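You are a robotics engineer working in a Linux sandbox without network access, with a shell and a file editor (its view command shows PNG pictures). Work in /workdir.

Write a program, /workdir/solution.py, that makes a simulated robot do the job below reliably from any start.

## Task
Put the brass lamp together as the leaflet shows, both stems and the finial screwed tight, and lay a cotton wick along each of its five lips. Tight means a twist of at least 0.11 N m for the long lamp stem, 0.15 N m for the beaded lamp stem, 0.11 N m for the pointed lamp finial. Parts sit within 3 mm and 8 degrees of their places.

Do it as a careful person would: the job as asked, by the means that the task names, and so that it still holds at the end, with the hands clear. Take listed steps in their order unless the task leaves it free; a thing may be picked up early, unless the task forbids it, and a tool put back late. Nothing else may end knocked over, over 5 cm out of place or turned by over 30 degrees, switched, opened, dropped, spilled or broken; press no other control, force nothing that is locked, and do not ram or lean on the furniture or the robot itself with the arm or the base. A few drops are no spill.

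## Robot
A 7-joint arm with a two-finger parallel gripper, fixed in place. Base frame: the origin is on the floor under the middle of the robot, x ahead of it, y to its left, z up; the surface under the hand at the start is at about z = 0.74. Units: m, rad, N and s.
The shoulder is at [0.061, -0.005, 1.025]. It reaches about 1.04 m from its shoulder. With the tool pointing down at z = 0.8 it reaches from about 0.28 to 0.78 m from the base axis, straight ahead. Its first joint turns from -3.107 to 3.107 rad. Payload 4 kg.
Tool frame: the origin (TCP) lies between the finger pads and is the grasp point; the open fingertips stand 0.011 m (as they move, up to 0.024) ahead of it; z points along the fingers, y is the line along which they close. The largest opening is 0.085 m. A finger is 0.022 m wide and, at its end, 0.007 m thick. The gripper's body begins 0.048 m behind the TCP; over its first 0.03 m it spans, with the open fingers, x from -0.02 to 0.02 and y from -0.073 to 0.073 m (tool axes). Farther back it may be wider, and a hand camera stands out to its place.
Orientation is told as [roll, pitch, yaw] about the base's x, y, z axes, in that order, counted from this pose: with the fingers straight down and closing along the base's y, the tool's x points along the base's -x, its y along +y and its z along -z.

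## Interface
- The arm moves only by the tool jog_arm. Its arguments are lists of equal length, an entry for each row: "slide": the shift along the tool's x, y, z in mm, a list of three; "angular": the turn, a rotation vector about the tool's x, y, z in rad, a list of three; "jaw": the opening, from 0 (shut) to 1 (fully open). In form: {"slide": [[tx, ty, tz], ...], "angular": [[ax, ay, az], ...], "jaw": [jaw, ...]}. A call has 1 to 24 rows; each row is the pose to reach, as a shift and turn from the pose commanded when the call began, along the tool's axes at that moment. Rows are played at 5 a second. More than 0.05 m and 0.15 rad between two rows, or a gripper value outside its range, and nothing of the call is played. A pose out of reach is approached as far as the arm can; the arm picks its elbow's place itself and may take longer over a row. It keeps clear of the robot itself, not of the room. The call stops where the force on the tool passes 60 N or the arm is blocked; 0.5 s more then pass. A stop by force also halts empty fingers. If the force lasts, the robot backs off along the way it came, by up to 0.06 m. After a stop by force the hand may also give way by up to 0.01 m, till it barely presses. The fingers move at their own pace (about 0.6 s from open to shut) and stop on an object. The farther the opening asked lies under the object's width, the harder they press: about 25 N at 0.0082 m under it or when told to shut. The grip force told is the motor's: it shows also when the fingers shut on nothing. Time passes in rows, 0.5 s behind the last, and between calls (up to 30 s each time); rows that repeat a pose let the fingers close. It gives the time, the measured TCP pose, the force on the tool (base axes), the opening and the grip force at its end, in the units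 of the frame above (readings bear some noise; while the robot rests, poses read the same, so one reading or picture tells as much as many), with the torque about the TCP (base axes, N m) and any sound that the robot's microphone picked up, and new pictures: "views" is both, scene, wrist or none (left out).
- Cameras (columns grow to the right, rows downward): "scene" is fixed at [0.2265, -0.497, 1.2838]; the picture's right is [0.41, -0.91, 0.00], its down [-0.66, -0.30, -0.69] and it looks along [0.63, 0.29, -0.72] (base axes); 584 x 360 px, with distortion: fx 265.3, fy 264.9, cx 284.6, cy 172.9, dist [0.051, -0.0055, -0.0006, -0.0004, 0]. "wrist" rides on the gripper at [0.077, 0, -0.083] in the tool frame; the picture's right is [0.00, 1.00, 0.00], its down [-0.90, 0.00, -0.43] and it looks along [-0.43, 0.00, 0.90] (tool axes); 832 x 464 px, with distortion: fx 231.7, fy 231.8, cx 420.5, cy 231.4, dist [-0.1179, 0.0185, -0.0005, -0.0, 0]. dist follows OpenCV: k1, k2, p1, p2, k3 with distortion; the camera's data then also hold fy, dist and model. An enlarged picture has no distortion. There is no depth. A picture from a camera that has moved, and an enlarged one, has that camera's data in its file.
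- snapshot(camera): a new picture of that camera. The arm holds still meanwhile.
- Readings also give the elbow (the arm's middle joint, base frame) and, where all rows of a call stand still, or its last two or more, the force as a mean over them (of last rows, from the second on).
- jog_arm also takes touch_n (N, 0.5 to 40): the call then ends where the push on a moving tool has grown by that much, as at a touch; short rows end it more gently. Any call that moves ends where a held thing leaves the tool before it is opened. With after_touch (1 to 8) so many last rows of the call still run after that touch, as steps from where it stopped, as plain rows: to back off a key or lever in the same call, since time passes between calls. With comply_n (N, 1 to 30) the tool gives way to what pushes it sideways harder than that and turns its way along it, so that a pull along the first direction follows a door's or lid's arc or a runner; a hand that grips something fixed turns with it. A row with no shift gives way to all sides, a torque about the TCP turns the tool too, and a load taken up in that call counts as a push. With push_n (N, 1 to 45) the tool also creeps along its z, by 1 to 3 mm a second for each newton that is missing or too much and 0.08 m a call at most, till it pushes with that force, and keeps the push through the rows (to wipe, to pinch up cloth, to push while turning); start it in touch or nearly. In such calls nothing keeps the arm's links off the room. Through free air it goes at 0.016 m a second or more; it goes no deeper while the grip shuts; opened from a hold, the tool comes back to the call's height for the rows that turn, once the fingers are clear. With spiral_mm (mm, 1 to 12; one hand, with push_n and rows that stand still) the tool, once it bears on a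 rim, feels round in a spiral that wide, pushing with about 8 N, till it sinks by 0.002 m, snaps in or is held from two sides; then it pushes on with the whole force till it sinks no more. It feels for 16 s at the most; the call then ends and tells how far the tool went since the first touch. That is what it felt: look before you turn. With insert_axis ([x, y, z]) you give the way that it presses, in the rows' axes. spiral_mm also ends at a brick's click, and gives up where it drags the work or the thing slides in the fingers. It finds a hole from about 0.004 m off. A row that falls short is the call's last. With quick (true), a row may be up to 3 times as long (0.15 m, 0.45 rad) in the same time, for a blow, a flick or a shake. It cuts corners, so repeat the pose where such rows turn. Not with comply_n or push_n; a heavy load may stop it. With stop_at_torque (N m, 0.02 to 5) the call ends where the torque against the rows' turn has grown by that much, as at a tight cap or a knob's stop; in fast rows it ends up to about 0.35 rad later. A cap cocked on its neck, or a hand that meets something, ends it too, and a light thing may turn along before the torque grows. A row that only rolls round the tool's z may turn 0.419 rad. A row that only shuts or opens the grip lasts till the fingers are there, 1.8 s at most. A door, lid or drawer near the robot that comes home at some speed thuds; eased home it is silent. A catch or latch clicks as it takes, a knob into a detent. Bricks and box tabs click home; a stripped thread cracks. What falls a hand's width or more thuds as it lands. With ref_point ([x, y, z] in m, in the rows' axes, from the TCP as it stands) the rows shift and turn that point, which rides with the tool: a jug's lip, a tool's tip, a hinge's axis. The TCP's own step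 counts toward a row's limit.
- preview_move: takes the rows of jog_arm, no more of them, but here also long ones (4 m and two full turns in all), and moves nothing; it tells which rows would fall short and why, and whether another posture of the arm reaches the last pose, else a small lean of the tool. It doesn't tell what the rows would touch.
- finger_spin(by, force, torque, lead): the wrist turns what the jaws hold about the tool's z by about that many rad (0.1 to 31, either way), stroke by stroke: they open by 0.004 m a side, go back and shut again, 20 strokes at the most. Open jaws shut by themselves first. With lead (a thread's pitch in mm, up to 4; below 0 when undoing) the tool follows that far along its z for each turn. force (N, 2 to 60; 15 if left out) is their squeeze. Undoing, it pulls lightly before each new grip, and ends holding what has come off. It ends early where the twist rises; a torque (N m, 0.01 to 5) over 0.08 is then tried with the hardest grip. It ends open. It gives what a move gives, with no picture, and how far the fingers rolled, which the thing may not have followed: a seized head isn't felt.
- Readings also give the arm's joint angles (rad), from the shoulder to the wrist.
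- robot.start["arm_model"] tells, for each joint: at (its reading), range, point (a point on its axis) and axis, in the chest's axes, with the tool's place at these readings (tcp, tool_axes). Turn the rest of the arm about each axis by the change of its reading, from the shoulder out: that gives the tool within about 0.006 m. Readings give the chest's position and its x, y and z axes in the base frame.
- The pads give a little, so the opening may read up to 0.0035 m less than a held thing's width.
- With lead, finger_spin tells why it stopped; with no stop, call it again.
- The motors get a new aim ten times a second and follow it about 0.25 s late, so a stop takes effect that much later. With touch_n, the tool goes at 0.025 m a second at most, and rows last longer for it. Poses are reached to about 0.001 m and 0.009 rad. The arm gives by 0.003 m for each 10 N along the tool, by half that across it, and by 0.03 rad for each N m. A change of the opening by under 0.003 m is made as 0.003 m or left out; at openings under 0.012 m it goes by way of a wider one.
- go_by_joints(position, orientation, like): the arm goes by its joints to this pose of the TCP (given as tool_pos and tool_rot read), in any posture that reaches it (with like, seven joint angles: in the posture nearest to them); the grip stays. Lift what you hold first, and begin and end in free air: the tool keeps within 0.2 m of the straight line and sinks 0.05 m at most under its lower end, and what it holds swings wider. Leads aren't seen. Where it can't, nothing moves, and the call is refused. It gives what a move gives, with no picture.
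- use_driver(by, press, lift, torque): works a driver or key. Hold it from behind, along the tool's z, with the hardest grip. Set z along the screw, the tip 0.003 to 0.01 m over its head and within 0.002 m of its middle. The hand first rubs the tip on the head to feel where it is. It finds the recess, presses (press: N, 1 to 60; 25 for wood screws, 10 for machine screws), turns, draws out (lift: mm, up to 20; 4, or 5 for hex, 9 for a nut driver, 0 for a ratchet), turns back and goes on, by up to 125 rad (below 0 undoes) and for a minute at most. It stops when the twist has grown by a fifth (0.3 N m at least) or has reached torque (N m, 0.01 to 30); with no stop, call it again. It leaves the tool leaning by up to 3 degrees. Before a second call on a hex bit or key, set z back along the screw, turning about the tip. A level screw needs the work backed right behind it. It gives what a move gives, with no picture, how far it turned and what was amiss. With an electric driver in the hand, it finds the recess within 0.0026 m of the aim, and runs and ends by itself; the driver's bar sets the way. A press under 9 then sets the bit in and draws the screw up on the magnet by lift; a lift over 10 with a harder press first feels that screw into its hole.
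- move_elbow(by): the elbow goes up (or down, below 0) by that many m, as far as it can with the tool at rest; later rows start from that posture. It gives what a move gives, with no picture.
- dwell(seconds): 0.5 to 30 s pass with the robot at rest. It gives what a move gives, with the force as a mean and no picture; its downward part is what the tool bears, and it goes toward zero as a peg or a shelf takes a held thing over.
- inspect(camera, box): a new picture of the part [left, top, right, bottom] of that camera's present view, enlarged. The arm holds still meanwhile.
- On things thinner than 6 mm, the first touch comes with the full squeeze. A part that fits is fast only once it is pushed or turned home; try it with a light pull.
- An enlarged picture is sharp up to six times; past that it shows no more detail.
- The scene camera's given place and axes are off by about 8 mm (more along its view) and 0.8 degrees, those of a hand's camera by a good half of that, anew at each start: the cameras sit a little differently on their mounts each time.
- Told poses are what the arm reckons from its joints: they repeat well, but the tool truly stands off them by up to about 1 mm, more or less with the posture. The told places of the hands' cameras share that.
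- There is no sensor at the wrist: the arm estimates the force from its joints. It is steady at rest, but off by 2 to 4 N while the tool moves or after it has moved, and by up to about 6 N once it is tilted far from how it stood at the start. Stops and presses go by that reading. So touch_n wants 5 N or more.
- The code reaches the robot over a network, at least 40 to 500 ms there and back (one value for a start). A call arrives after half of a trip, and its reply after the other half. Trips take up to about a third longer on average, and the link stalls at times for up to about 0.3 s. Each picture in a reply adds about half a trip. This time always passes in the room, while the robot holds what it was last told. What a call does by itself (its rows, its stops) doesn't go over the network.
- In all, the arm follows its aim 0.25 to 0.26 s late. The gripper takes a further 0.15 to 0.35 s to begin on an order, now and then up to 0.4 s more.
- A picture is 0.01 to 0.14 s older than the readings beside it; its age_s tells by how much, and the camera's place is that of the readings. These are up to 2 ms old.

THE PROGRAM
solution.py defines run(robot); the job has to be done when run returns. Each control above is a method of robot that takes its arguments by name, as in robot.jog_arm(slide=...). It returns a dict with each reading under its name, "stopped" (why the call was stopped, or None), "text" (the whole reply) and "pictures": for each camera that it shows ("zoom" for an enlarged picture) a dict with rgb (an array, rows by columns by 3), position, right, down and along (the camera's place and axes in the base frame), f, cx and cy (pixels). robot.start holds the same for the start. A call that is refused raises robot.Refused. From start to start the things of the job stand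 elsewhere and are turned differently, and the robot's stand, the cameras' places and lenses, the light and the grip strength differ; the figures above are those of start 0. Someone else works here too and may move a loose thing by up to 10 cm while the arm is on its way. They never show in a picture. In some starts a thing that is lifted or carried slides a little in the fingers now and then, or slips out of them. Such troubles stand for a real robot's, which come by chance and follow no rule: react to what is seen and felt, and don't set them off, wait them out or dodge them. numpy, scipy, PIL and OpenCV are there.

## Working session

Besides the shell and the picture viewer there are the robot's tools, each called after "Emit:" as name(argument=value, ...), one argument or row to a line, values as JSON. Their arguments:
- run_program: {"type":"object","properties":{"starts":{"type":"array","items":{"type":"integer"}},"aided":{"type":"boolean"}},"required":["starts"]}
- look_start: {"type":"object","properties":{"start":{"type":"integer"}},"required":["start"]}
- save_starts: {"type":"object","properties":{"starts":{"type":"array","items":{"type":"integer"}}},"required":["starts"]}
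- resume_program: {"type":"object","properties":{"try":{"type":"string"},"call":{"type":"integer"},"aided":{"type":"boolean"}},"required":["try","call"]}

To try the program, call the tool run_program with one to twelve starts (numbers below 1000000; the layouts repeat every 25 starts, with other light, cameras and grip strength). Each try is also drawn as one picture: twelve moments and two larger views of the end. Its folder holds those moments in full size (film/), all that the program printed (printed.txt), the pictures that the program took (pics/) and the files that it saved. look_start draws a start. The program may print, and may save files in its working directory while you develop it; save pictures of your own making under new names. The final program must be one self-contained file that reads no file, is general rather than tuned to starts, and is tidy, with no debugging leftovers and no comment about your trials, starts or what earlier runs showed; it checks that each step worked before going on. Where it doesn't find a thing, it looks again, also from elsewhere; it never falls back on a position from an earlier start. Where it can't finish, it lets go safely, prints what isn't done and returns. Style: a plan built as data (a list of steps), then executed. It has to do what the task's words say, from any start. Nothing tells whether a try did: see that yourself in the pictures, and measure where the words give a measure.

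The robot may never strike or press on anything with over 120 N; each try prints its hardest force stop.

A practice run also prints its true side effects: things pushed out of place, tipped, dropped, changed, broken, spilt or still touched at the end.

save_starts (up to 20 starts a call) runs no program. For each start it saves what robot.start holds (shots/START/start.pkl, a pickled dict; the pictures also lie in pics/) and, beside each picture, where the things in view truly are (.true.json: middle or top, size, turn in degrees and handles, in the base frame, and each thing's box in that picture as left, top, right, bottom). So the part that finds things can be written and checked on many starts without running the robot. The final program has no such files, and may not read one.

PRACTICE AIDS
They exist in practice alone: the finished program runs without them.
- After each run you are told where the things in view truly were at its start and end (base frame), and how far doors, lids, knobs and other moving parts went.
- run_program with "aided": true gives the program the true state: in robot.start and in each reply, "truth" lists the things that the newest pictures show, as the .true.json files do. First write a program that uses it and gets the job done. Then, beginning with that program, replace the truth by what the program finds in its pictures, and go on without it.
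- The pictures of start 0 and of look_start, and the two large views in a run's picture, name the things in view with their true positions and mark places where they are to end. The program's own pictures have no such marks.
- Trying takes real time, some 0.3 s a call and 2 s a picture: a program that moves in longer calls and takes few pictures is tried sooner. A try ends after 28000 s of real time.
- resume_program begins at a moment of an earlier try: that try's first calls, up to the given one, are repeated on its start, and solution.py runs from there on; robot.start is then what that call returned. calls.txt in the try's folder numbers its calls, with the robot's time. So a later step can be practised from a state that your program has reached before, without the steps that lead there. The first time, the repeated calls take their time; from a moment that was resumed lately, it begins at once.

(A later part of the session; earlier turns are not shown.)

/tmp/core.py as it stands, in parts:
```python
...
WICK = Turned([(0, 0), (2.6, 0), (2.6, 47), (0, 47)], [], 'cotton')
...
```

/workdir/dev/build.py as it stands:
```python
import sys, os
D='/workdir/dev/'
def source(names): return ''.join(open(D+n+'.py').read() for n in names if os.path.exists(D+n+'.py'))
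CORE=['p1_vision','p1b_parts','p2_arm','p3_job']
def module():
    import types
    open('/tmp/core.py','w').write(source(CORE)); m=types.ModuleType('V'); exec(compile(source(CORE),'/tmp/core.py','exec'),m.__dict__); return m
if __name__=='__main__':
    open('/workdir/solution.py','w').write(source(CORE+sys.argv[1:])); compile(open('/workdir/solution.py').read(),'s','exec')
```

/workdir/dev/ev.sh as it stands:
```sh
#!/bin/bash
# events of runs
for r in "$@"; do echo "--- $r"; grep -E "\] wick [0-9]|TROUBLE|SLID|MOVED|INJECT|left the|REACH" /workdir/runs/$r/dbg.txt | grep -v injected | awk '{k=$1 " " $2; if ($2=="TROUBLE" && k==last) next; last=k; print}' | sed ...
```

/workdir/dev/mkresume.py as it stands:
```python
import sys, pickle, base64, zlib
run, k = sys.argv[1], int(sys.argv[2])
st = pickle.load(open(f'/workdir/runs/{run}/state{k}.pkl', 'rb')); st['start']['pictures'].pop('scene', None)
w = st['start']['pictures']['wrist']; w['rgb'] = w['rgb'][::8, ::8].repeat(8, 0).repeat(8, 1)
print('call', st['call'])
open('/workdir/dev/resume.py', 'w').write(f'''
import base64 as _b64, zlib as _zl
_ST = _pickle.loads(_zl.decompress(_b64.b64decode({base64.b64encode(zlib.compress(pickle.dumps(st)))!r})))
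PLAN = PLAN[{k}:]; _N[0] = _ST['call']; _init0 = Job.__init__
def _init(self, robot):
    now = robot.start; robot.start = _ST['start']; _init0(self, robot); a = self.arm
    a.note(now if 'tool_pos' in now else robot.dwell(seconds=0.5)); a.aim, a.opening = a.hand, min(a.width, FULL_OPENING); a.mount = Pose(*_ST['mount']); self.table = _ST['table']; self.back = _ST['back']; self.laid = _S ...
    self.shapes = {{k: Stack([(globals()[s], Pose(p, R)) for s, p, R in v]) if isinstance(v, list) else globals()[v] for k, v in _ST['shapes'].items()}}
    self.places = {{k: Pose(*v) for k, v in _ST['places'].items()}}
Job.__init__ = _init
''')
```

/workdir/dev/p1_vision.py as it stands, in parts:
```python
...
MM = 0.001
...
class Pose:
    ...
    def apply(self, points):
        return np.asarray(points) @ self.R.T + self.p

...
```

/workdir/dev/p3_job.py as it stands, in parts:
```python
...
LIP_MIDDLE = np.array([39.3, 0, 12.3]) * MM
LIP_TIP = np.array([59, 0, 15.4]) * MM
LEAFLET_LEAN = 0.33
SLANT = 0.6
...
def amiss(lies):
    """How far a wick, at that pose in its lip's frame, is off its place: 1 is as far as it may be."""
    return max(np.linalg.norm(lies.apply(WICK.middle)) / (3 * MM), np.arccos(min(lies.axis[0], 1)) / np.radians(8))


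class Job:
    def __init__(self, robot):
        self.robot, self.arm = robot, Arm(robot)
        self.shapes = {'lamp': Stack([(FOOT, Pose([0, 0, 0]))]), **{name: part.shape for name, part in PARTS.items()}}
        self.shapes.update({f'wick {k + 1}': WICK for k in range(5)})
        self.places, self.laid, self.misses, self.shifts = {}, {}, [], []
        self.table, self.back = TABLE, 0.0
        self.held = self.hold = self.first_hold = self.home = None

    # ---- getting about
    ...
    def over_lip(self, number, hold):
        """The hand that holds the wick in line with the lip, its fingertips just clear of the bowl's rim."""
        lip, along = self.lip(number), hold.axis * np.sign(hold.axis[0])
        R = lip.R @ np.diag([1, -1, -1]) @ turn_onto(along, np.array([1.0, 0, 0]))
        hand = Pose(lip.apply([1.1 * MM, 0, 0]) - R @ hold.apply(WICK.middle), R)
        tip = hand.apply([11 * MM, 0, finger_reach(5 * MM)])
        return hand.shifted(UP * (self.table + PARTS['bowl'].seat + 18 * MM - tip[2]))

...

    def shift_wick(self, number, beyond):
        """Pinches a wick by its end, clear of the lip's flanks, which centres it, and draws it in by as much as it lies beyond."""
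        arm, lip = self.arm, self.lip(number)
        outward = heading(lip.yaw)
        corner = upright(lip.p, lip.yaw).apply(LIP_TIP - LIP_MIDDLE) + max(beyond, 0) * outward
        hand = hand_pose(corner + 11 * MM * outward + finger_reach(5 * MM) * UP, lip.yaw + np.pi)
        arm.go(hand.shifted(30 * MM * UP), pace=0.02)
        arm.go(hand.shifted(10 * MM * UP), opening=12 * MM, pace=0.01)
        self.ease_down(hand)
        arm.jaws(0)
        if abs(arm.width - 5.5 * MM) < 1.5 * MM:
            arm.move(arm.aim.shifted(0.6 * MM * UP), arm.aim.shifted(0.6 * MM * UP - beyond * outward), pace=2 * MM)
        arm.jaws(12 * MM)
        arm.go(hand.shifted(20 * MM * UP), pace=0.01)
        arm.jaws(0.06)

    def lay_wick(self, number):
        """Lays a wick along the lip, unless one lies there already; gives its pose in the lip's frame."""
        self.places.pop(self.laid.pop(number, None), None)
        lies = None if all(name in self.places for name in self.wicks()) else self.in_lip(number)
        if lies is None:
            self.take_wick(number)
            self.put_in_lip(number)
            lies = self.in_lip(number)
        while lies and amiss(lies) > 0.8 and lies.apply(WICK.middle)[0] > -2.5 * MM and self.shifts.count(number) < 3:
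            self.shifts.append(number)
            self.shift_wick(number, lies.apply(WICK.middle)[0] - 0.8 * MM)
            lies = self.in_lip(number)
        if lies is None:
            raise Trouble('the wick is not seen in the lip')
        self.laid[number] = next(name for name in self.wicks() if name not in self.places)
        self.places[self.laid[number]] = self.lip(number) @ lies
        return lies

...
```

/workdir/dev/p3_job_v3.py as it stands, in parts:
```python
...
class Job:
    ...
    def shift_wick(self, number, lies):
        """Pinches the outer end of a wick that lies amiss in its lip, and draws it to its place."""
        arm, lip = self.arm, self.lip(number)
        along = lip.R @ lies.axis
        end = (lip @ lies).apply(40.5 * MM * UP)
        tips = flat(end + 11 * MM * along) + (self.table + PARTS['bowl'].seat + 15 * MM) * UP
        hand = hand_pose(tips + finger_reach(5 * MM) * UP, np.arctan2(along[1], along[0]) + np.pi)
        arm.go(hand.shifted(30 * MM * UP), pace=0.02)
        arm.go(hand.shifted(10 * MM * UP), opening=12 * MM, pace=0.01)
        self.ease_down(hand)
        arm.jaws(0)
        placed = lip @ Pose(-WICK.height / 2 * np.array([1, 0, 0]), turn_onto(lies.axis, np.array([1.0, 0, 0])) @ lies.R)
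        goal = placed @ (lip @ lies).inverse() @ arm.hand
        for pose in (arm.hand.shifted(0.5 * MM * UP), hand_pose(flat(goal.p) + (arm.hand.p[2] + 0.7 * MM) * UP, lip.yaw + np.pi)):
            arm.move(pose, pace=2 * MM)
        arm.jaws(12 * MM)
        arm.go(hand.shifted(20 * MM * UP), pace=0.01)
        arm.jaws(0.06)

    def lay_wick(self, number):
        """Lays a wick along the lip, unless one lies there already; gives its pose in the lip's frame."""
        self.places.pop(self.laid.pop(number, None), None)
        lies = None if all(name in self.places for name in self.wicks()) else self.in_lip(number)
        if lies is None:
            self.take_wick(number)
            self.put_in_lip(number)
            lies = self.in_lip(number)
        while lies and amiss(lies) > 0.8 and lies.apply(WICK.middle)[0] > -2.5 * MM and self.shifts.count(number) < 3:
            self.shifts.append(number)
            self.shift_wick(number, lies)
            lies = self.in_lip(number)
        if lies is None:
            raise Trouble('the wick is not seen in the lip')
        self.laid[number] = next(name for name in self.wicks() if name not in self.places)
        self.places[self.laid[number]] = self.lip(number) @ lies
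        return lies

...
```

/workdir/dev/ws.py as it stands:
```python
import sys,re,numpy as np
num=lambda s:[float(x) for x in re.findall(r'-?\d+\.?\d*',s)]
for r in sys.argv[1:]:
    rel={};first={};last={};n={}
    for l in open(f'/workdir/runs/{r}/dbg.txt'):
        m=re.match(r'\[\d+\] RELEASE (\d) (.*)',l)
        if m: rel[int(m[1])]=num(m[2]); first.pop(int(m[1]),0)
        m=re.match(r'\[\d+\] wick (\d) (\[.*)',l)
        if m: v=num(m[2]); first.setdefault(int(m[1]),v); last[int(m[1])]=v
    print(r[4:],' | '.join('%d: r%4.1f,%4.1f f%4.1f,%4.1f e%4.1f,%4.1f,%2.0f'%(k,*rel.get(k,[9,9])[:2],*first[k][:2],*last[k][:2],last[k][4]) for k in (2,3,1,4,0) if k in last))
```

```bash
cd /workdir; python3 - <<'E'
s=open('dev/p3_job.py').read(); o=open('dev/p3_job_v3.py').read()
cut=lambda t:(t.index('    def shift_wick'),t.index('    def lay_wick'))
a,b=cut(s); c,d=cut(o); s=s[:a]+o[c:d]+s[b:]
s=s.replace("LIP_TIP = np.array([59, 0, 15.4]) * MM\n","")
s=s.replace("self.shift_wick(number, lies.apply(WICK.middle)[0] - 0.8 * MM)","self.shift_wick(number, lies)")
s=s.replace("placed = lip @ Pose(-WICK.height / 2 * np.array([1, 0, 0]),","placed = lip @ Pose([0.8 * MM - WICK.height / 2, 0, 0],")
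s=s.replace("PARTS['bowl'].seat + 18 * MM - tip[2]","PARTS['bowl'].seat + 19.2 * MM - tip[2]")
s=s.replace("""        while lies and amiss(lies) > 0.8 and lies.apply(WICK.middle)[0] > -2.5 * MM and self.shifts.count(number) < 3:
""","""        while lies and worth_shifting(lies) and self.shifts.count(number) < 3:
""")
s=s.replace("""class Job:
""","""def worth_shifting(lies):
    \"\"\"Whether the wick is near or past its limit and stands out of the lip far enough to be pinched.\"\"\"
    along = lies.apply(WICK.middle)[0]
    return (amiss(lies) > 0.82 and along > -0.8 * MM) or (amiss(lies) > 1 and along > -2.2 * MM)


class Job:
""")
open('dev/p3_job.py','w').write(s)
E
python3 dev/mkresume.py 041_start30 8; python3 dev/build.py dbg resume
```

```text
call 215
```

Emit:
resume_program(
  try="041_start30",
  call=215,
  aided=true,
)

```text
start 30: the program ran to its end; ended at 1107 s after 170 calls; force stops 0; side effects: none; picture: runs/044_start30/film.png
truly, at the start (base frame, m): lamp foot middle [0.632, 0.056, 0.765], turned -83.0 degrees; lamp ring middle [0.606, 0.342, 0.752], turned 87.0 degrees; round drip dish middle [0.58, -0.125, 0.757], turned 90.0 degrees; star oil bowl middle [0.715, -0.125, 0.761], turned -90.0 degrees; cotton wick middle [0.563, -0.253, 0.76], turned -90.0 degrees; cotton wick middle [0.609, -0.253, 0.76], turned -90.0 degrees; cotton wick middle [0.655, -0.253, 0.76], turned -90.0 degrees; cotton wick middle [0.701, -0.253, 0.76], turned -90.0 degrees; cotton wick middle [0.747, -0.253, 0.76], turned -90.0 degrees; long lamp stem middle [0.719, 0.225, 0.79], turned 87.0 degrees; beaded lamp stem middle [0.725, 0.335, 0.798], turned 87.0 degrees; pointed lamp finial middle [0.599, 0.232, 0.777], turned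 87.0 degrees
truly, at the end (base frame, m): lamp foot middle [0.632, 0.056, 0.765], turned -83.0 degrees; lamp ring middle [0.633, 0.056, 0.858], turned 56.0 degrees; round drip dish middle [0.633, 0.056, 0.931], turned 108.0 degrees; star oil bowl middle [0.634, 0.06, 0.953], turned -14.0 degrees; cotton wick middle [0.647, 0.019, 0.952], turned -69.0 degrees; cotton wick middle [0.643, 0.093, 0.952], turned 75.0 degrees; cotton wick middle [0.604, 0.033, 0.952], turned 39.0 degrees; cotton wick middle [0.599, 0.076, 0.952], turned 148.0 degrees; cotton wick middle [0.672, 0.057, 0.952], turned 3.0 degrees; long lamp stem middle [0.632, 0.056, 0.828], turned 148.0 degrees; beaded lamp stem middle [0.632, 0.056, 0.92], turned 58.0 degrees; pointed lamp finial middle [0.632, 0.056, 0.999], turned -141.0 degrees
0 troubles;
```

```bash
cd /workdir; python3 dev/ws.py 041_start30 044_start30; python3 dev/mkresume.py 041_start31 8; python3 dev/build.py dbg resume
```

```text
start30 2: r 1.7,-0.3 f 0.3,-0.9 e-0.9,-0.8,-0 | 3: r 1.5, 0.1 f-0.6,-0.7 e-1.6,-0.5, 0 | 1: r 1.8,-0.4 f-0.0,-0.9 e-0.4,-1.0,-1 | 4: r 2.2,-0.1 f-0.1, 0.8 e-0.3, 0.8,-1 | 0: r 1.9,-0.2 f 0.3,-1.6 e 0.3,-1.6,-1
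start30 2: r 3.2, 0.2 f 0.4, 0.5 e 0.5, 0.6, 0 | 3: r 2.1, 0.2 f-1.5,-1.4 e-1.5,-1.3,-0 | 1: r 2.6, 0.0 f 0.3,-0.5 e 0.2,-0.4,-1 | 4: r 2.5,-0.6 f 0.4,-1.0 e 0.5,-1.0,-1 | 0: r 2.8, 0.1 f 0.3,-1.4 e 0.3,-1.3,-1
call 223
```

```bash
cd /workdir; sed -i 's/lip.apply(\[1.1 \* MM, 0, 0\])/lip.apply([1.5 * MM, 0, 0])/; s/seat + 19.2 \* MM - tip/seat + 19 * MM - tip/' dev/p3_job.py; python3 dev/build.py dbg resume
```

```text
(no output)
```

Emit:
resume_program(
  try="041_start31",
  call=223,
  aided=true,
)

```text
start 31: the program ran to its end; ended at 987 s after 161 calls; force stops 0; side effects: none; picture: runs/045_start31/film.png
truly, at the start (base frame, m): lamp foot middle [0.59, -0.109, 0.765], turned -11.0 degrees; lamp ring middle [0.586, 0.163, 0.752], turned 91.0 degrees; round drip dish middle [0.547, -0.274, 0.757], turned -38.0 degrees; star oil bowl middle [0.728, -0.306, 0.761], turned -172.0 degrees; cotton wick middle [0.695, -0.408, 0.76], turned -92.0 degrees; long lamp stem middle [0.707, 0.054, 0.79], turned 91.0 degrees; beaded lamp stem middle [0.706, 0.164, 0.798], turned 91.0 degrees; pointed lamp finial middle [0.587, 0.053, 0.777], turned 91.0 degrees
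truly, at the end (base frame, m): lamp foot middle [0.59, -0.109, 0.765], turned -11.0 degrees; lamp ring middle [0.59, -0.109, 0.858], turned 31.0 degrees; round drip dish middle [0.59, -0.109, 0.931], turned -19.0 degrees; star oil bowl middle [0.59, -0.115, 0.953], turned -175.0 degrees; cotton wick middle [0.63, -0.117, 0.952], turned -12.0 degrees; cotton wick middle [0.594, -0.149, 0.952], turned -84.0 degrees; cotton wick middle [0.553, -0.126, 0.952], turned 24.0 degrees; cotton wick middle [0.563, -0.079, 0.952], turned -48.0 degrees; cotton wick middle [0.611, -0.076, 0.952], turned -119.0 degrees; long lamp stem middle [0.59, -0.109, 0.828], turned 82.0 degrees; beaded lamp stem middle [0.59, -0.109, 0.92], turned 49.0 degrees; pointed lamp finial middle [0.59, -0.109, 0.999], turned -141.0 degrees
0 troubles;
```

```bash
cd /workdir; python3 dev/ws.py 041_start31 045_start31; grep -E "measure WICK|TROUBLE" runs/045_start31/dbg.txt | cut -c1-150; python3 dev/build.py dbg
```

```text
start31 2: r 1.5,-0.4 f 3.3, 1.4 e-1.4,-1.2,-1 | 3: r 1.0,-0.1 f 4.5,-0.2 e-0.5, 0.8,-1 | 1: r 1.2, 0.0 f 2.4,-0.1 e-1.3,-0.0, 0 | 4: r 2.0, 0.0 f-0.3, 0.7 e-0.6, 0.6, 1 | 0: r 2.2, 0.5 f-0.5,-1.4 e-0.6,-1.3,-1
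start31 2: r 3.5, 0.4 f 1.9, 0.5 e 1.7, 0.5, 0 | 3: r 2.8, 0.3 f 0.8, 0.2 e 0.6, 0.3, 0 | 1: r 3.5, 0.0 f 0.9,-0.9 e 0.8,-0.8, 1 | 4: r 3.3,-0.1 f 1.4,-0.2 e 1.3,-0.1, 1 | 0: r 3.9, 0.0 f 1.0, 1.9 e 1.1, 1.9, 0
[241] measure WICK q0.86 n146 x1 [ 694.48 -431.45  759.7 ] tilt 90.1 wick [ 0.17  0.04 -0.36] 0
[268] measure WICK q0.86 n146 x1 [ 648.58 -430.02  759.99] tilt 91.0 wick [ 0.35 -0.53 -0.42] 0
[296] measure WICK q0.83 n146 x1 [ 740.58 -432.5   760.25] tilt 89.9 wick [ 0.18 -0.01  0.28] 0
[321] measure WICK q0.91 n146 x1 [ 602.65 -428.52  759.32] tilt 89.5 wick [ 0.28 -0.03 -0.46] 0
[345] measure WICK q0.93 n146 x1 [ 556.43 -427.6   760.48] tilt 89.9 wick [ 0.01 -0.11  0.51] 0
```

```bash
cd /workdir; sed -i 's/lip.apply(\[1.5 \* MM, 0, 0\])/lip.apply([1.2 * MM, 0, 0])/' dev/p3_job.py; python3 dev/build.py dbg; cp dev/p3_job.py dev/p3_job_v4.py
```

```text
(no output)
```

Emit:
run_program(
  starts=[32,34,35,36,50,51,52,53],
  aided=true,
)

```text
start 32: the program ran to its end; ended at 1130 s after 427 calls; force stops 0; side effects: none; picture: runs/046_start32/film.png
truly, at the start (base frame, m): lamp foot middle [0.591, 0.101, 0.765], turned -84.0 degrees; lamp ring middle [0.52, 0.36, 0.752], turned 100.0 degrees; round drip dish middle [0.526, -0.091, 0.757], turned 73.0 degrees; star oil bowl middle [0.665, -0.075, 0.761], turned -90.0 degrees; cotton wick middle [0.513, -0.203, 0.76], turned -90.0 degrees; cotton wick middle [0.559, -0.203, 0.76], turned -90.0 degrees; cotton wick middle [0.605, -0.203, 0.76], turned -90.0 degrees; long lamp stem middle [0.658, 0.273, 0.79], turned 100.0 degrees; beaded lamp stem middle [0.638, 0.381, 0.798], turned 100.0 degrees; pointed lamp finial middle [0.54, 0.251, 0.777], turned 100.0 degrees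; folded red t-shirt middle [0.412, -0.619, 0.771], turned -89.0 degrees; wick board middle [0.605, -0.125, 0.749], turned -90.0 degrees; folded teal t-shirt middle [0.415, -0.614, 0.75], turned -91.0 degrees
truly, at the end (base frame, m): lamp foot middle [0.592, 0.101, 0.765], turned -85.0 degrees; lamp ring middle [0.592, 0.102, 0.858], turned 51.0 degrees; round drip dish middle [0.592, 0.101, 0.931], turned 92.0 degrees; star oil bowl middle [0.593, 0.106, 0.953], turned -8.0 degrees; cotton wick middle [0.61, 0.066, 0.952], turned -62.0 degrees; cotton wick middle [0.631, 0.107, 0.952], turned 10.0 degrees; cotton wick middle [0.564, 0.074, 0.952], turned 46.0 degrees; cotton wick middle [0.556, 0.119, 0.952], turned 156.0 degrees; cotton wick middle [0.597, 0.14, 0.952], turned 82.0 degrees; long lamp stem middle [0.592, 0.101, 0.828], turned 160.0 degrees; beaded lamp stem middle [0.592, 0.101, 0.92], turned 70.0 degrees; pointed lamp finial middle [0.592, 0.101, 0.999], turned -126.0 degrees
1 troubles; lay a wick along lip 3: stopped in row 6: the held thing left the tool; the commanded pose

start 34: the program ran to its end; ended at 1267 s after 472 calls; force stops 0; side effects: none; picture: runs/046_start34/film.png
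truly, at the start (base frame, m): lamp foot middle [0.521, -0.056, 0.765], turned 100.0 degrees; lamp ring middle [0.542, 0.205, 0.752], turned 95.0 degrees; round drip dish middle [0.498, -0.268, 0.757], turned 111.0 degrees; star oil bowl middle [0.66, -0.226, 0.761], turned -90.0 degrees; cotton wick middle [0.509, -0.355, 0.76], turned -90.0 degrees; cotton wick middle [0.555, -0.355, 0.76], turned -90.0 degrees; cotton wick middle [0.601, -0.355, 0.76], turned -90.0 degrees; cotton wick middle [0.647, -0.354, 0.76], turned -90.0 degrees; cotton wick middle [0.693, -0.354, 0.76], turned -90.0 degrees; long lamp stem middle [0.671, 0.106, 0.79], turned 95.0 degrees; beaded lamp stem middle [0.661, 0.215, 0.798], turned 95.0 degrees; pointed lamp finial middle [0.551, 0.095, 0.777], turned 95.0 degrees; wick board middle [0.601, -0.277, 0.749], turned -90.0 degrees; lamp stem tray middle [0.606, 0.155, 0.746], turned -85.0 degrees; lamp leaflet middle [0.866, -0.017, 0.873], turned -89.0 degrees
truly, at the end (base frame, m): lamp foot middle [0.521, -0.056, 0.765], turned 100.0 degrees; lamp ring middle [0.521, -0.057, 0.858], turned 45.0 degrees; round drip dish middle [0.521, -0.056, 0.931], turned 140.0 degrees; star oil bowl middle [0.524, -0.052, 0.953], turned -25.0 degrees; cotton wick middle [0.538, -0.021, 0.952], turned 65.0 degrees; cotton wick middle [0.487, -0.076, 0.952], turned -151.0 degrees; cotton wick middle [0.493, -0.03, 0.952], turned 138.0 degrees; cotton wick middle [0.562, -0.061, 0.952], turned -7.0 degrees; cotton wick middle [0.528, -0.095, 0.952], turned -79.0 degrees; long lamp stem middle [0.521, -0.056, 0.828], turned 152.0 degrees; beaded lamp stem middle [0.521, -0.056, 0.92], turned 34.0 degrees; pointed lamp finial middle [0.521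, -0.056, 0.999], turned -129.0 degrees
3 troubles; lay a wick along lip 2: stopped in row 6: the held thing left the tool; the commanded pose

start 35: the program ran to its end; ended at 993 s after 398 calls; force stops 0; side effects: none; picture: runs/046_start35/film.png
truly, at the start (base frame, m): lamp foot middle [0.584, -0.045, 0.765], turned -90.0 degrees; lamp ring middle [0.536, 0.224, 0.752], turned 86.0 degrees; round drip dish middle [0.544, -0.261, 0.757], turned -84.0 degrees; star oil bowl middle [0.661, -0.225, 0.761], turned -88.0 degrees; cotton wick middle [0.514, -0.359, 0.76], turned -88.0 degrees; cotton wick middle [0.56, -0.357, 0.76], turned -88.0 degrees; cotton wick middle [0.606, -0.355, 0.76], turned -88.0 degrees; cotton wick middle [0.652, -0.354, 0.76], turned -88.0 degrees; long lamp stem middle [0.648, 0.106, 0.79], turned 86.0 degrees; beaded lamp stem middle [0.656, 0.216, 0.798], turned 86.0 degrees; pointed lamp finial middle [0.528, 0.114, 0.777], turned 86.0 degrees; wick board middle [0.603, -0.277, 0.749], turned -88.0 degrees
truly, at the end (base frame, m): lamp foot middle [0.584, -0.045, 0.765], turned -90.0 degrees; lamp ring middle [0.584, -0.046, 0.858], turned 44.0 degrees; round drip dish middle [0.583, -0.045, 0.931], turned -55.0 degrees; star oil bowl middle [0.585, -0.041, 0.953], turned -23.0 degrees; cotton wick middle [0.594, -0.083, 0.952], turned -77.0 degrees; cotton wick middle [0.598, -0.008, 0.952], turned 67.0 degrees; cotton wick middle [0.55, -0.064, 0.952], turned 31.0 degrees; cotton wick middle [0.552, -0.02, 0.952], turned 139.0 degrees; cotton wick middle [0.624, -0.048, 0.952], turned -4.0 degrees; long lamp stem middle [0.584, -0.045, 0.828], turned 66.0 degrees; beaded lamp stem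 middle [0.584, -0.045, 0.92], turned 27.0 degrees; pointed lamp finial middle [0.584, -0.045, 0.999], turned -143.0 degrees
0 troubles;

start 36: the program ran to its end; ended at 1066 s after 389 calls; force stops 0; side effects: none; picture: runs/046_start36/film.png
truly, at the start (base frame, m): lamp foot middle [0.653, 0.016, 0.765], turned -91.0 degrees; lamp ring middle [0.613, 0.294, 0.752], turned 80.0 degrees; round drip dish middle [0.572, -0.182, 0.757], turned 14.0 degrees; star oil bowl middle [0.715, -0.175, 0.761], turned -90.0 degrees; cotton wick middle [0.563, -0.303, 0.76], turned -90.0 degrees; cotton wick middle [0.609, -0.303, 0.76], turned -90.0 degrees; cotton wick middle [0.655, -0.303, 0.76], turned -90.0 degrees; cotton wick middle [0.701, -0.303, 0.76], turned -90.0 degrees; cotton wick middle [0.747, -0.303, 0.76], turned -90.0 degrees; long lamp stem middle [0.713, 0.166, 0.79], turned 80.0 degrees; beaded lamp stem middle [0.731, 0.274, 0.798], turned 80.0 degrees; pointed lamp finial middle [0.595, 0.186, 0.777], turned 80.0 degrees; lamp stem tray middle [0.663, 0.23, 0.746], turned -100.0 degrees
truly, at the end (base frame, m): lamp foot middle [0.653, 0.016, 0.765], turned -91.0 degrees; lamp ring middle [0.653, 0.016, 0.858], turned 41.0 degrees; round drip dish middle [0.653, 0.017, 0.931], turned 31.0 degrees; star oil bowl middle [0.655, 0.021, 0.953], turned -19.0 degrees; cotton wick middle [0.665, -0.022, 0.952], turned -73.0 degrees; cotton wick middle [0.666, 0.054, 0.952], turned 71.0 degrees; cotton wick middle [0.622, -0.007, 0.952], turned 35.0 degrees; cotton wick middle [0.623, 0.042, 0.952], turned -38.0 degrees; cotton wick middle [0.693, 0.016, 0.952], turned 179.0 degrees; long lamp stem middle [0.653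, 0.016, 0.828], turned 140.0 degrees; beaded lamp stem middle [0.653, 0.016, 0.92], turned 12.0 degrees; pointed lamp finial middle [0.653, 0.016, 0.999], turned -145.0 degrees
0 troubles;

start 50: the program ran to its end; ended at 1097 s after 437 calls; force stops 0; side effects: none; picture: runs/046_start50/film.png
truly, at the start (base frame, m): lamp foot middle [0.576, -0.059, 0.765], turned -86.0 degrees; lamp ring middle [0.524, 0.207, 0.752], turned 96.0 degrees; round drip dish middle [0.472, -0.22, 0.756], turned 71.0 degrees; star oil bowl middle [0.665, -0.225, 0.761], turned -90.0 degrees; cotton wick middle [0.513, -0.353, 0.76], turned -90.0 degrees; cotton wick middle [0.559, -0.353, 0.76], turned -90.0 degrees; cotton wick middle [0.605, -0.353, 0.76], turned -90.0 degrees; cotton wick middle [0.651, -0.353, 0.76], turned -90.0 degrees; cotton wick middle [0.697, -0.353, 0.76], turned -90.0 degrees; long lamp stem middle [0.655, 0.11, 0.79], turned 96.0 degrees; beaded lamp stem middle [0.644, 0.22, 0.798], turned 96.0 degrees; pointed lamp finial middle [0.536, 0.097, 0.777], turned 96.0 degrees; lamp stem tray middle [0.59, 0.158, 0.746], turned -84.0 degrees; wick board middle [0.605, -0.275, 0.749], turned -90.0 degrees; lamp leaflet middle [0.865, -0.047, 0.873], turned -91.0 degrees
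truly, at the end (base frame, m): lamp foot middle [0.576, -0.059, 0.765], turned -90.0 degrees; lamp ring middle [0.576, -0.059, 0.858], turned 47.0 degrees; round drip dish middle [0.576, -0.059, 0.931], turned 69.0 degrees; star oil bowl middle [0.578, -0.055, 0.953], turned -24.0 degrees; cotton wick middle [0.615, -0.064, 0.952], turned -5.0 degrees; cotton wick middle [0.585, -0.099, 0.952], turned -78.0 degrees; cotton wick middle [0.591, -0.022, 0.953], turned 66.0 degrees; cotton wick middle [0.547, -0.034, 0.952], turned 135.0 degrees; cotton wick middle [0.541, -0.08, 0.952], turned -148.0 degrees; long lamp stem middle [0.576, -0.059, 0.828], turned 123.0 degrees; beaded lamp stem middle [0.576, -0.059, 0.92], turned 53.0 degrees; pointed lamp finial middle [0.576, -0.059, 0.999], turned -136.0 degrees
0 troubles;

start 51: the program ran to its end; ended at 1474 s after 527 calls; force stops 0; side effects: none; picture: runs/046_start51/film.png
truly, at the start (base frame, m): lamp foot middle [0.57, -0.108, 0.765], turned -178.0 degrees; lamp ring middle [0.619, 0.198, 0.752], turned 87.0 degrees; round drip dish middle [0.542, -0.276, 0.757], turned -18.0 degrees; star oil bowl middle [0.706, -0.274, 0.761], turned -89.0 degrees; cotton wick middle [0.555, -0.403, 0.76], turned -89.0 degrees; cotton wick middle [0.601, -0.403, 0.76], turned -89.0 degrees; cotton wick middle [0.647, -0.402, 0.76], turned -89.0 degrees; cotton wick middle [0.693, -0.402, 0.76], turned -89.0 degrees; long lamp stem middle [0.734, 0.083, 0.79], turned 87.0 degrees; beaded lamp stem middle [0.739, 0.192, 0.798], turned 87.0 degrees; pointed lamp finial middle [0.614, 0.088, 0.777], turned 87.0 degrees; lamp stem tray middle [0.677, 0.14, 0.746], turned -93.0 degrees
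truly, at the end (base frame, m): lamp foot middle [0.57, -0.108, 0.765], turned -178.0 degrees; lamp ring middle [0.571, -0.108, 0.858], turned 39.0 degrees; round drip dish middle [0.571, -0.108, 0.931], turned 5.0 degrees; star oil bowl middle [0.572, -0.104, 0.953], turned -21.0 degrees; cotton wick middle [0.541, -0.128, 0.951], turned -151.0 degrees; cotton wick middle [0.693, -0.402, 0.76], turned -89.0 degrees; cotton wick middle [0.58, -0.143, 0.951], turned 110.0 degrees; long lamp stem middle [0.57, -0.108, 0.828], turned -53.0 degrees; beaded lamp stem middle [0.57, -0.108, 0.92], turned -70.0 degrees; pointed lamp finial middle [0.57, -0.108, 0.999], turned -133.0 degrees; wick board middle [0.647, -0.324, 0.749], turned -89.0 degrees; lamp leaflet middle [0.926, -0.073, 0.873], turned -91.0 degrees; lamp stem tray middle [0.677, 0.14, 0.746], turned -93.0 degrees
12 troubles; Not done: lay a wick along lip 5; see that every wick lies in its place

start 52: the program ran to its end; ended at 589 s after 219 calls; force stops 0; side effects: none; picture: runs/046_start52/film.png
truly, at the start (base frame, m): lamp foot middle [0.642, 0.051, 0.765], turned -88.0 degrees; lamp ring middle [0.614, 0.328, 0.752], turned 87.0 degrees; round drip dish middle [0.558, -0.135, 0.757], turned -64.0 degrees; star oil bowl middle [0.715, -0.125, 0.761], turned -90.0 degrees; cotton wick middle [0.563, -0.253, 0.76], turned -90.0 degrees; cotton wick middle [0.609, -0.253, 0.76], turned -90.0 degrees; cotton wick middle [0.701, -0.253, 0.76], turned -90.0 degrees; long lamp stem middle [0.728, 0.212, 0.79], turned 87.0 degrees; beaded lamp stem middle [0.734, 0.322, 0.798], turned 87.0 degrees; pointed lamp finial middle [0.608, 0.218, 0.777], turned 87.0 degrees
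truly, at the end (base frame, m): lamp foot middle [0.642, 0.051, 0.765], turned -88.0 degrees; lamp ring middle [0.641, 0.051, 0.858], turned 57.0 degrees; round drip dish middle [0.558, -0.135, 0.757], turned -64.0 degrees; star oil bowl middle [0.715, -0.125, 0.761], turned -90.0 degrees; cotton wick middle [0.563, -0.253, 0.76], turned -90.0 degrees; cotton wick middle [0.609, -0.253, 0.76], turned -90.0 degrees; cotton wick middle [0.655, -0.253, 0.76], turned -90.0 degrees; cotton wick middle [0.701, -0.253, 0.76], turned -90.0 degrees; long lamp stem middle [0.642, 0.051, 0.828], turned -163.0 degrees; beaded lamp stem middle [0.642, 0.051, 0.92], turned 70.0 degrees; pointed lamp finial middle [0.608, 0.218, 0.777], turned 87.0 degrees; wick board middle [0.655, -0.175, 0.749], turned -90.0 degrees
11 troubles; Not done: slide the dish on; slide the bowl on; screw the finial on; lay a wick along lip

start 53: the program ran to its end; ended at 1487 s after 575 calls; force stops 2, the hardest at 65 N; side effects: none; picture: runs/046_start53/film.png
truly, at the start (base frame, m): lamp foot middle [0.601, -0.012, 0.765], turned -91.0 degrees; lamp ring middle [0.514, 0.254, 0.752], turned 100.0 degrees; round drip dish middle [0.492, -0.194, 0.757], turned 6.0 degrees; star oil bowl middle [0.665, -0.175, 0.761], turned -90.0 degrees; cotton wick middle [0.513, -0.303, 0.76], turned -90.0 degrees; cotton wick middle [0.559, -0.303, 0.76], turned -90.0 degrees; cotton wick middle [0.605, -0.303, 0.76], turned -90.0 degrees; cotton wick middle [0.651, -0.303, 0.76], turned -90.0 degrees; cotton wick middle [0.697, -0.303, 0.76], turned -90.0 degrees; long lamp stem middle [0.651, 0.166, 0.79], turned 100.0 degrees; beaded lamp stem middle [0.632, 0.275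, 0.798], turned 100.0 degrees; pointed lamp finial middle [0.533, 0.146, 0.777], turned 100.0 degrees; lamp stem tray middle [0.583, 0.21, 0.746], turned -80.0 degrees; wick board middle [0.605, -0.225, 0.749], turned -90.0 degrees; lamp leaflet middle [0.864, 0.014, 0.873], turned -91.0 degrees
truly, at the end (base frame, m): lamp foot middle [0.6, -0.012, 0.765], turned -92.0 degrees; lamp ring middle [0.6, -0.011, 0.858], turned 53.0 degrees; round drip dish middle [0.6, -0.011, 0.931], turned 30.0 degrees; star oil bowl middle [0.601, -0.006, 0.953], turned -10.0 degrees; cotton wick middle [0.607, 0.024, 0.951], turned 75.0 degrees; cotton wick middle [0.569, 0.006, 0.951], turned 155.0 degrees; cotton wick middle [0.616, -0.018, 0.95], turned -83.0 degrees; long lamp stem middle [0.6, -0.012, 0.828], turned 103.0 degrees; beaded lamp stem middle [0.6, -0.012, 0.92], turned 61.0 degrees; pointed lamp finial middle [0.6, -0.012, 0.999], turned -117.0 degrees; lamp leaflet middle [0.864, 0.014, 0.873], turned -91.0 degrees; lamp stem tray middle [0.583, 0.21, 0.746], turned -80.0 degrees; wick board middle [0.605, -0.225, 0.749], turned -90.0 degrees
12 troubles; Not done: lay a wick along lip 5; see that every wick lies in its place
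```

```bash
cd /workdir; python3 dev/ws.py 046_start32 046_start34 046_start35 046_start36 046_start50 046_start51 046_start53; for s in 32 34 52; do W=150 dev/ev.sh 046_start$s | grep -v "\] wick [0-9]" | head -16; done
```

```text
start32 2: r 3.4, 0.2 f 1.7,-0.1 e 1.7,-0.0, 2 | 3: r 3.0, 0.3 f 0.6,-1.4 e 0.4,-1.3, 0 | 1: r 2.6, 0.1 f-0.1, 0.6 e-0.2, 0.6,-1 | 4: r 3.0, 0.4 f 0.3,-1.4 e 0.3,-1.4,-0 | 0: r 2.6, 0.1 f 0.3,-1.3 e 0.2,-1.3,-0
start34 2: r 2.7, 0.2 f 0.1, 0.5 e 0.2, 0.5, 1 | 3: r 2.9, 0.3 f 1.0, 0.8 e 0.7, 0.8, 0 | 1: r 3.1,-0.2 f 0.5, 0.3 e 0.3, 0.3, 0 | 4: r 2.8,-0.1 f 0.7,-0.7 e 0.5,-0.8, 0 | 0: r 3.2,-0.0 f 2.0, 0.7 e 2.0, 0.7,-0
start35 2: r 2.5,-0.2 f 1.4, 1.2 e 1.5, 1.1,-0 | 3: r 2.6, 0.4 f-0.2,-1.6 e-0.2,-1.6,-0 | 1: r 3.3,-0.2 f 0.8, 1.1 e 0.8, 1.1,-2 | 4: r 2.5, 0.5 f 0.3, 0.7 e 0.5, 0.8,-0 | 0: r 2.2,-0.2 f 1.9,-0.1 e 2.1, 0.0, 1
start36 2: r 2.8, 0.4 f 0.1,-1.9 e 0.3,-1.8,-1 | 3: r 3.1,-0.1 f 0.8, 1.4 e-0.1, 1.5,-0 | 1: r 3.4,-0.3 f 0.8, 0.2 e 0.7, 0.2,-0 | 4: r 3.0,-0.5 f 1.1,-0.0 e 1.0,-0.4, 0 | 0: r 2.5,-0.1 f 0.5,-0.5 e 0.5,-0.5,-0
start50 2: r 2.8,-0.1 f 2.3, 0.7 e-0.3, 0.8,-3 | 3: r 2.5, 0.3 f 2.2, 0.5 e 2.1, 0.2, 2 | 1: r 3.1,-0.3 f 0.9, 1.4 e 0.9, 1.4,-1 | 4: r 3.2, 0.1 f 1.5, 1.5 e 1.3, 0.6, 1 | 0: r 2.8, 0.1 f 0.3,-0.1 e 0.2,-0.1, 1
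start51 2: r 2.5,-0.3 f 0.2,-0.5 e 0.2,-0.5,-0 | 3: r 3.2, 0.8 f 1.5, 1.0 e 1.5, 1.0,-0 | 1: r 2.6,-0.1 f 0.7, 0.1 e 0.7, 0.1,-1 | 4: r 3.1, 0.4 f 0.3,-0.2 e 0.3,-0.2,-1
start53 2: r 2.8,-0.2 f 0.9,-0.3 e 0.9,-0.3,-1 | 3: r 3.5, 0.2 f 1.4, 2.7 e 1.0,-0.4,-1 | 1: r 2.7,-0.3 f 0.9, 0.7 e 0.9, 0.7,-0 | 4: r 2.5,-0.2 f 0.9,-2.0 e 0.9,-2.0,-1
--- 046_start32
[196] SLID pointed lamp finial [0.0 0.0 8.4 ] tilt 1 by [0.7 0.1 2.7 ] z 1036 dt 2.1
[309] jog_arm STOP  6: the held thing left the tool
[309] TROUBLE lay a wick along lip 3  6: the held thing left the tool
[427] END ['lay a wick along lip 3:  6: the held thing left the tool
--- 046_start34
[110] jog_arm STOP  5: the held thing left the tool
[110] TROUBLE screw the beaded stem on  5: the held thing left the tool
[112] TROUBLE check_hold the beaded stem has slid in the fingers
[128] SLID beaded lamp stem [0.2 -0.8 10.6 ] tilt 0 by [0.5 -0.7 2.2 ] z 961 dt 2.5
[301] jog_arm STOP  6: the held thing left the tool
[301] TROUBLE lay a wick along lip 2  6: the held thing left the tool
[327] jog_arm STOP  6: the held thing left the tool
[327] TROUBLE lay a wick along lip 2  6: the held thing left the tool
[472] END ['screw the beaded stem on:  5: the held thing left the tool
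--- 046_start52
[133] TROUBLE sight the dish is not where it was
[142] TROUBLE sight the dish is not where it was
[152] TROUBLE sight the dish is not where it was
[161] TROUBLE sight the dish is not where it was
[171] TROUBLE sight the dish is not where it was
[180] TROUBLE sight the dish is not where it was
[189] TROUBLE sight the dish is not where it was
[199] TROUBLE sight the dish is not where it was
[208] TROUBLE sight the dish is not where it was
[218] TROUBLE sight the dish is not where it was
```

```bash
cd /workdir; sed -n '/===== 4/,$p' runs/046_start52/dbg.txt | sed -E 's/ +/ /g' | cut -c1-170 | head -50
```

```text
[94] ===== 4 screw the beaded stem on t 256.3 cpu 8 q [ 0.1 0.86 0.02 0.96 -0.02 1.33 0.1 ]
[96] sight BEADED_STEM q0.76 n246 x2 [733.38 321.8 744.31] tilt 0.3 stem [-0.34 -0.1 0.06] 0
[98] sight BEADED_STEM q0.78 n247 x2 [733.45 321.68 742.78] tilt 0.2 stem [-0.4 -0.31 -1.47] 0
[98] measure BEADED_STEM q0.76 n493 x2 [733.35 321.61 742.83] tilt 0.2 stem [-0.45 -0.33 -1.42] 0
[103] jaws 0.0 -> 26.8 [730.5 321. 807.6]
[104] INHAND beaded lamp stem [ 1.05 -0.11 9.97] tilt 0 by [0. 0. 0.] z 837 dt 0.0
[105] check_hold BEADED_STEM q0.76 n254 x6 [733.66 322.02 773.01] tilt 0.3 stem [-0.19 -0.26 -1.24] 0
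[105] hold [-12.82 -0.19 63.18] axis [ 14.22 0.32 -55.51] w 0.0268
[107] check_hold BEADED_STEM q0.78 n254 x6 [565.62 50.87 898.25] tilt 0.3 stem [-0.26 -0.34 -1. ] 0
[107] hold [-12.69 -0.17 62.87] axis [ 14.35 0.34 -55.47] w 0.0268
[108] sight_lamp LAMP3 q0.85 n298 x1 [641.04 51.07 739.32] tilt 0.1 foot [-0.94 0.04 -0.68] 0
[110] check_hold BEADED_STEM q0.73 n254 x14 [641.54 50.51 883.13] tilt 0.2 stem [ 0.62 -0.31 -0.12] 0
[110] hold [-12.68 -0.21 62.79] axis [ 14.43 0.36 -55.45] w 0.0268
[116] jog_arm STOP stopped in row 11: the force on the tool changed by as much as was ask {'t': 296.3, 'tool_pos': [0.6381, 0.0509, 0.9334], 'wrist_force': [-0.5, 0.2, -2
[117] check_hold BEADED_STEM q0.74 n254 x14 [641.36 50.76 869.21] tilt 0.3 stem [-0.4 -0.32 -1.04] 0
[117] hold [-12.78 -0.4 62.98] axis [ 14.48 0.58 -55.44] w 0.0268
[118] jaws 38.8 -> 39.3 [638.1 50.9 933.4]
[121] sight_lamp LAMP3 q0.91 n397 x1 [640.86 51.43 739.3 ] tilt 0.0 foot [-1.13 0.42 -0.7 ] 0
[121] on_stud BEADED_STEM q0.73 n276 x3 [641.02 51.26 868.73] tilt 0.2 stem [-1.11 0.13 -1.52] 0
[121] on_stud beaded stem [ 0.13 -0.1 3.33]
[127] finger_spin STOP None {'t': 379.4, 'tool_pos': [0.6414, 0.051, 0.9287], 'wrist_force': [0.1, 0.6, 0.5], 'width': 0.0411, 'fingers rolled': 15.708, 'strokes': 6} 
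[128] finger_spin STOP the twist at the wrist rose to the torque asked for {'t': 424.3, 'tool_pos': [0.6416, 0.0509, 0.9282], 'wrist_force': [0.3, 0.1, -0.4], 'width': 0.
[131] sight_lamp LAMP3 q0.92 n396 x1 [640.67 51.36 739.29] tilt 0.0 foot [-1.32 0.34 -0.71] 0
[131] on_stud BEADED_STEM q0.77 n275 x1 [640.77 51.15 864.96] tilt 0.2 stem [-1.28 0.01 -1.29] 0
[131] on_stud beaded stem [ 0.07 -0.11 -0.43]
[131] ===== 5 slide the dish on t 430.8 cpu 10 q [ 0.08 0.82 0.01 0.71 -0.01 1.61 -0.08]
[133] TROUBLE sight the dish is not where it was
[133] sight DISH q0.50 n188 x12 [ 555.72 -132.05 741.45] tilt 6.2 dish [-1.98 2.03 -6.61] 0
[133] TROUBLE measure the dish is not where it was
[133] TROUBLE slide the dish on the dish is not where it was
[134] ===== 5 slide the dish on t 439.4 cpu 11 q [-0.31 0.58 0.1 1.61 -0.07 0.96 0.09]
[136] sight_lamp LAMP4 q0.89 n444 x1 [640.82 51.05 739.3 ] tilt 0.1 foot [-1.17 0.01 -0.7 ] 0
[136] on_stud DISH q0.09 n188 x3 [640.89 50.85 922.4 ] tilt 0.1 stem [-1.11 -0.14 11.4 ] 0
[136] on_stud dish None
[140] identify DISH q0.87 n188 x5 [ 553.48 -139.35 733.65] tilt 0.3 dish [ -4.48 -4.35 -14.35] 0
[142] TROUBLE sight the dish is not where it was
[142] sight DISH q0.39 n188 x12 [ 550.91 -128.9 735.46] tilt 11.8 dish [ -8.45 4.86 -12.73] 0
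[142] TROUBLE measure the dish is not where it was
[142] TROUBLE slide the dish on the dish is not where it was
[143] ===== 5 slide the dish on t 455.7 cpu 11 q [-0.31 0.57 0.11 1.64 -0.07 0.93 0.1 ]
[145] sight_lamp LAMP4 q0.90 n446 x1 [640.7 50.98 739.25] tilt 0.1 foot [-1.27 -0.06 -0.75] 0
[145] on_stud DISH q0.09 n188 x3 [640.92 50.74 921.85] tilt 0.1 stem [-1.09 -0.25 10.85] 0
[145] on_stud dish None
[150] identify DISH q0.86 n188 x13 [ 553.57 -139.22 733.83] tilt 0.0 dish [ -4.43 -4.22 -14.17] 0
[152] TROUBLE sight the dish is not where it was
[152] sight DISH q0.38 n188 x12 [ 554.57 -132.21 739.73] tilt 7.6 dish [-2.54 2. -8.35] 0
[152] TROUBLE measure the dish is not where it was
[152] TROUBLE slide the dish on the dish is not where it was
[153] ===== 5 slide the dish on t 472.4 cpu 13 q [-0.3 0.57 0.12 1.64 -0.08 0.94 0.1 ]
[155] sight_lamp LAMP4 q0.91 n449 x1 [640.64 51.09 739.31] tilt 0.1 foot [-1.34 0.05 -0.69] 0
```

```bash
cd /workdir; grep -E "DISH" runs/046_start52/dbg.txt | head -3 | cut -c1-150; cat dev/mont.py; cd runs/046_start52; ls d13[0-9]* d14[0-2]* d00*; python3 - <<'E'
import cv2,numpy as np,glob
f=[glob.glob(p)[0] for p in ('d133_sight*','d140_identify*','d142_sight*','d152_sight*')]
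im=[cv2.resize(cv2.imread(x),(832,464)) for x in f]
cv2.imwrite('/tmp/a.png',np.vstack([np.hstack(im[:2]),np.hstack(im[2:])]))
E
```

```text
[10] identify DISH q0.88 n188 x5 [ 557.1  -141.76  736.96] tilt 0.0 dish [ -0.9   -6.76 -11.04] 0
[133] sight DISH q0.50 n188 x12 [ 555.72 -132.05  741.45] tilt 6.2 dish [-1.98  2.03 -6.61] 0
[136] on_stud DISH q0.09 n188 x3 [640.89  50.85 922.4 ] tilt 0.1 stem [-1.11 -0.14 11.4 ] 0
import sys, cv2, numpy as np
# usage: mont.py out cols scale files...
out, cols, sc = sys.argv[1], int(sys.argv[2]), float(sys.argv[3])
files = sys.argv[4:]
flip = False
if files[0] == '-r': flip = True; files = files[1:]
ims = []
for f in files:
    im = cv2.imread(f)
    if flip: im = im[::-1, ::-1].copy()
    im = cv2.resize(im, None, fx=sc, fy=sc, interpolation=cv2.INTER_AREA if sc < 1 else cv2.INTER_CUBIC)
    cv2.putText(im, '/'.join(f.split('/')[-3:]).replace('/pics', ''), (3, 13), 0, 0.45, (255, 255, 0), 1)
    ims.append(im)
h = max(i.shape[0] for i in ims); w = max(i.shape[1] for i in ims)
rows = -(-len(ims) // cols)
M = np.zeros((rows * h, cols * w, 3), np.uint8)
for k, im in enumerate(ims):
    M[k // cols * h:k // cols * h + im.shape[0], k % cols * w:k % cols * w + im.shape[1]] = im
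cv2.imwrite(out, M)
d004_identify.jpg
d005_identify.jpg
d006_identify.jpg
d007_identify.jpg
d008_identify.jpg
d009_identify.jpg
d131_on_stud.jpg
d131_sight_lamp.jpg
d133_sight.jpg
d136_on_stud.jpg
d136_sight_lamp.jpg
d140_identify.jpg
d142_sight.jpg
```

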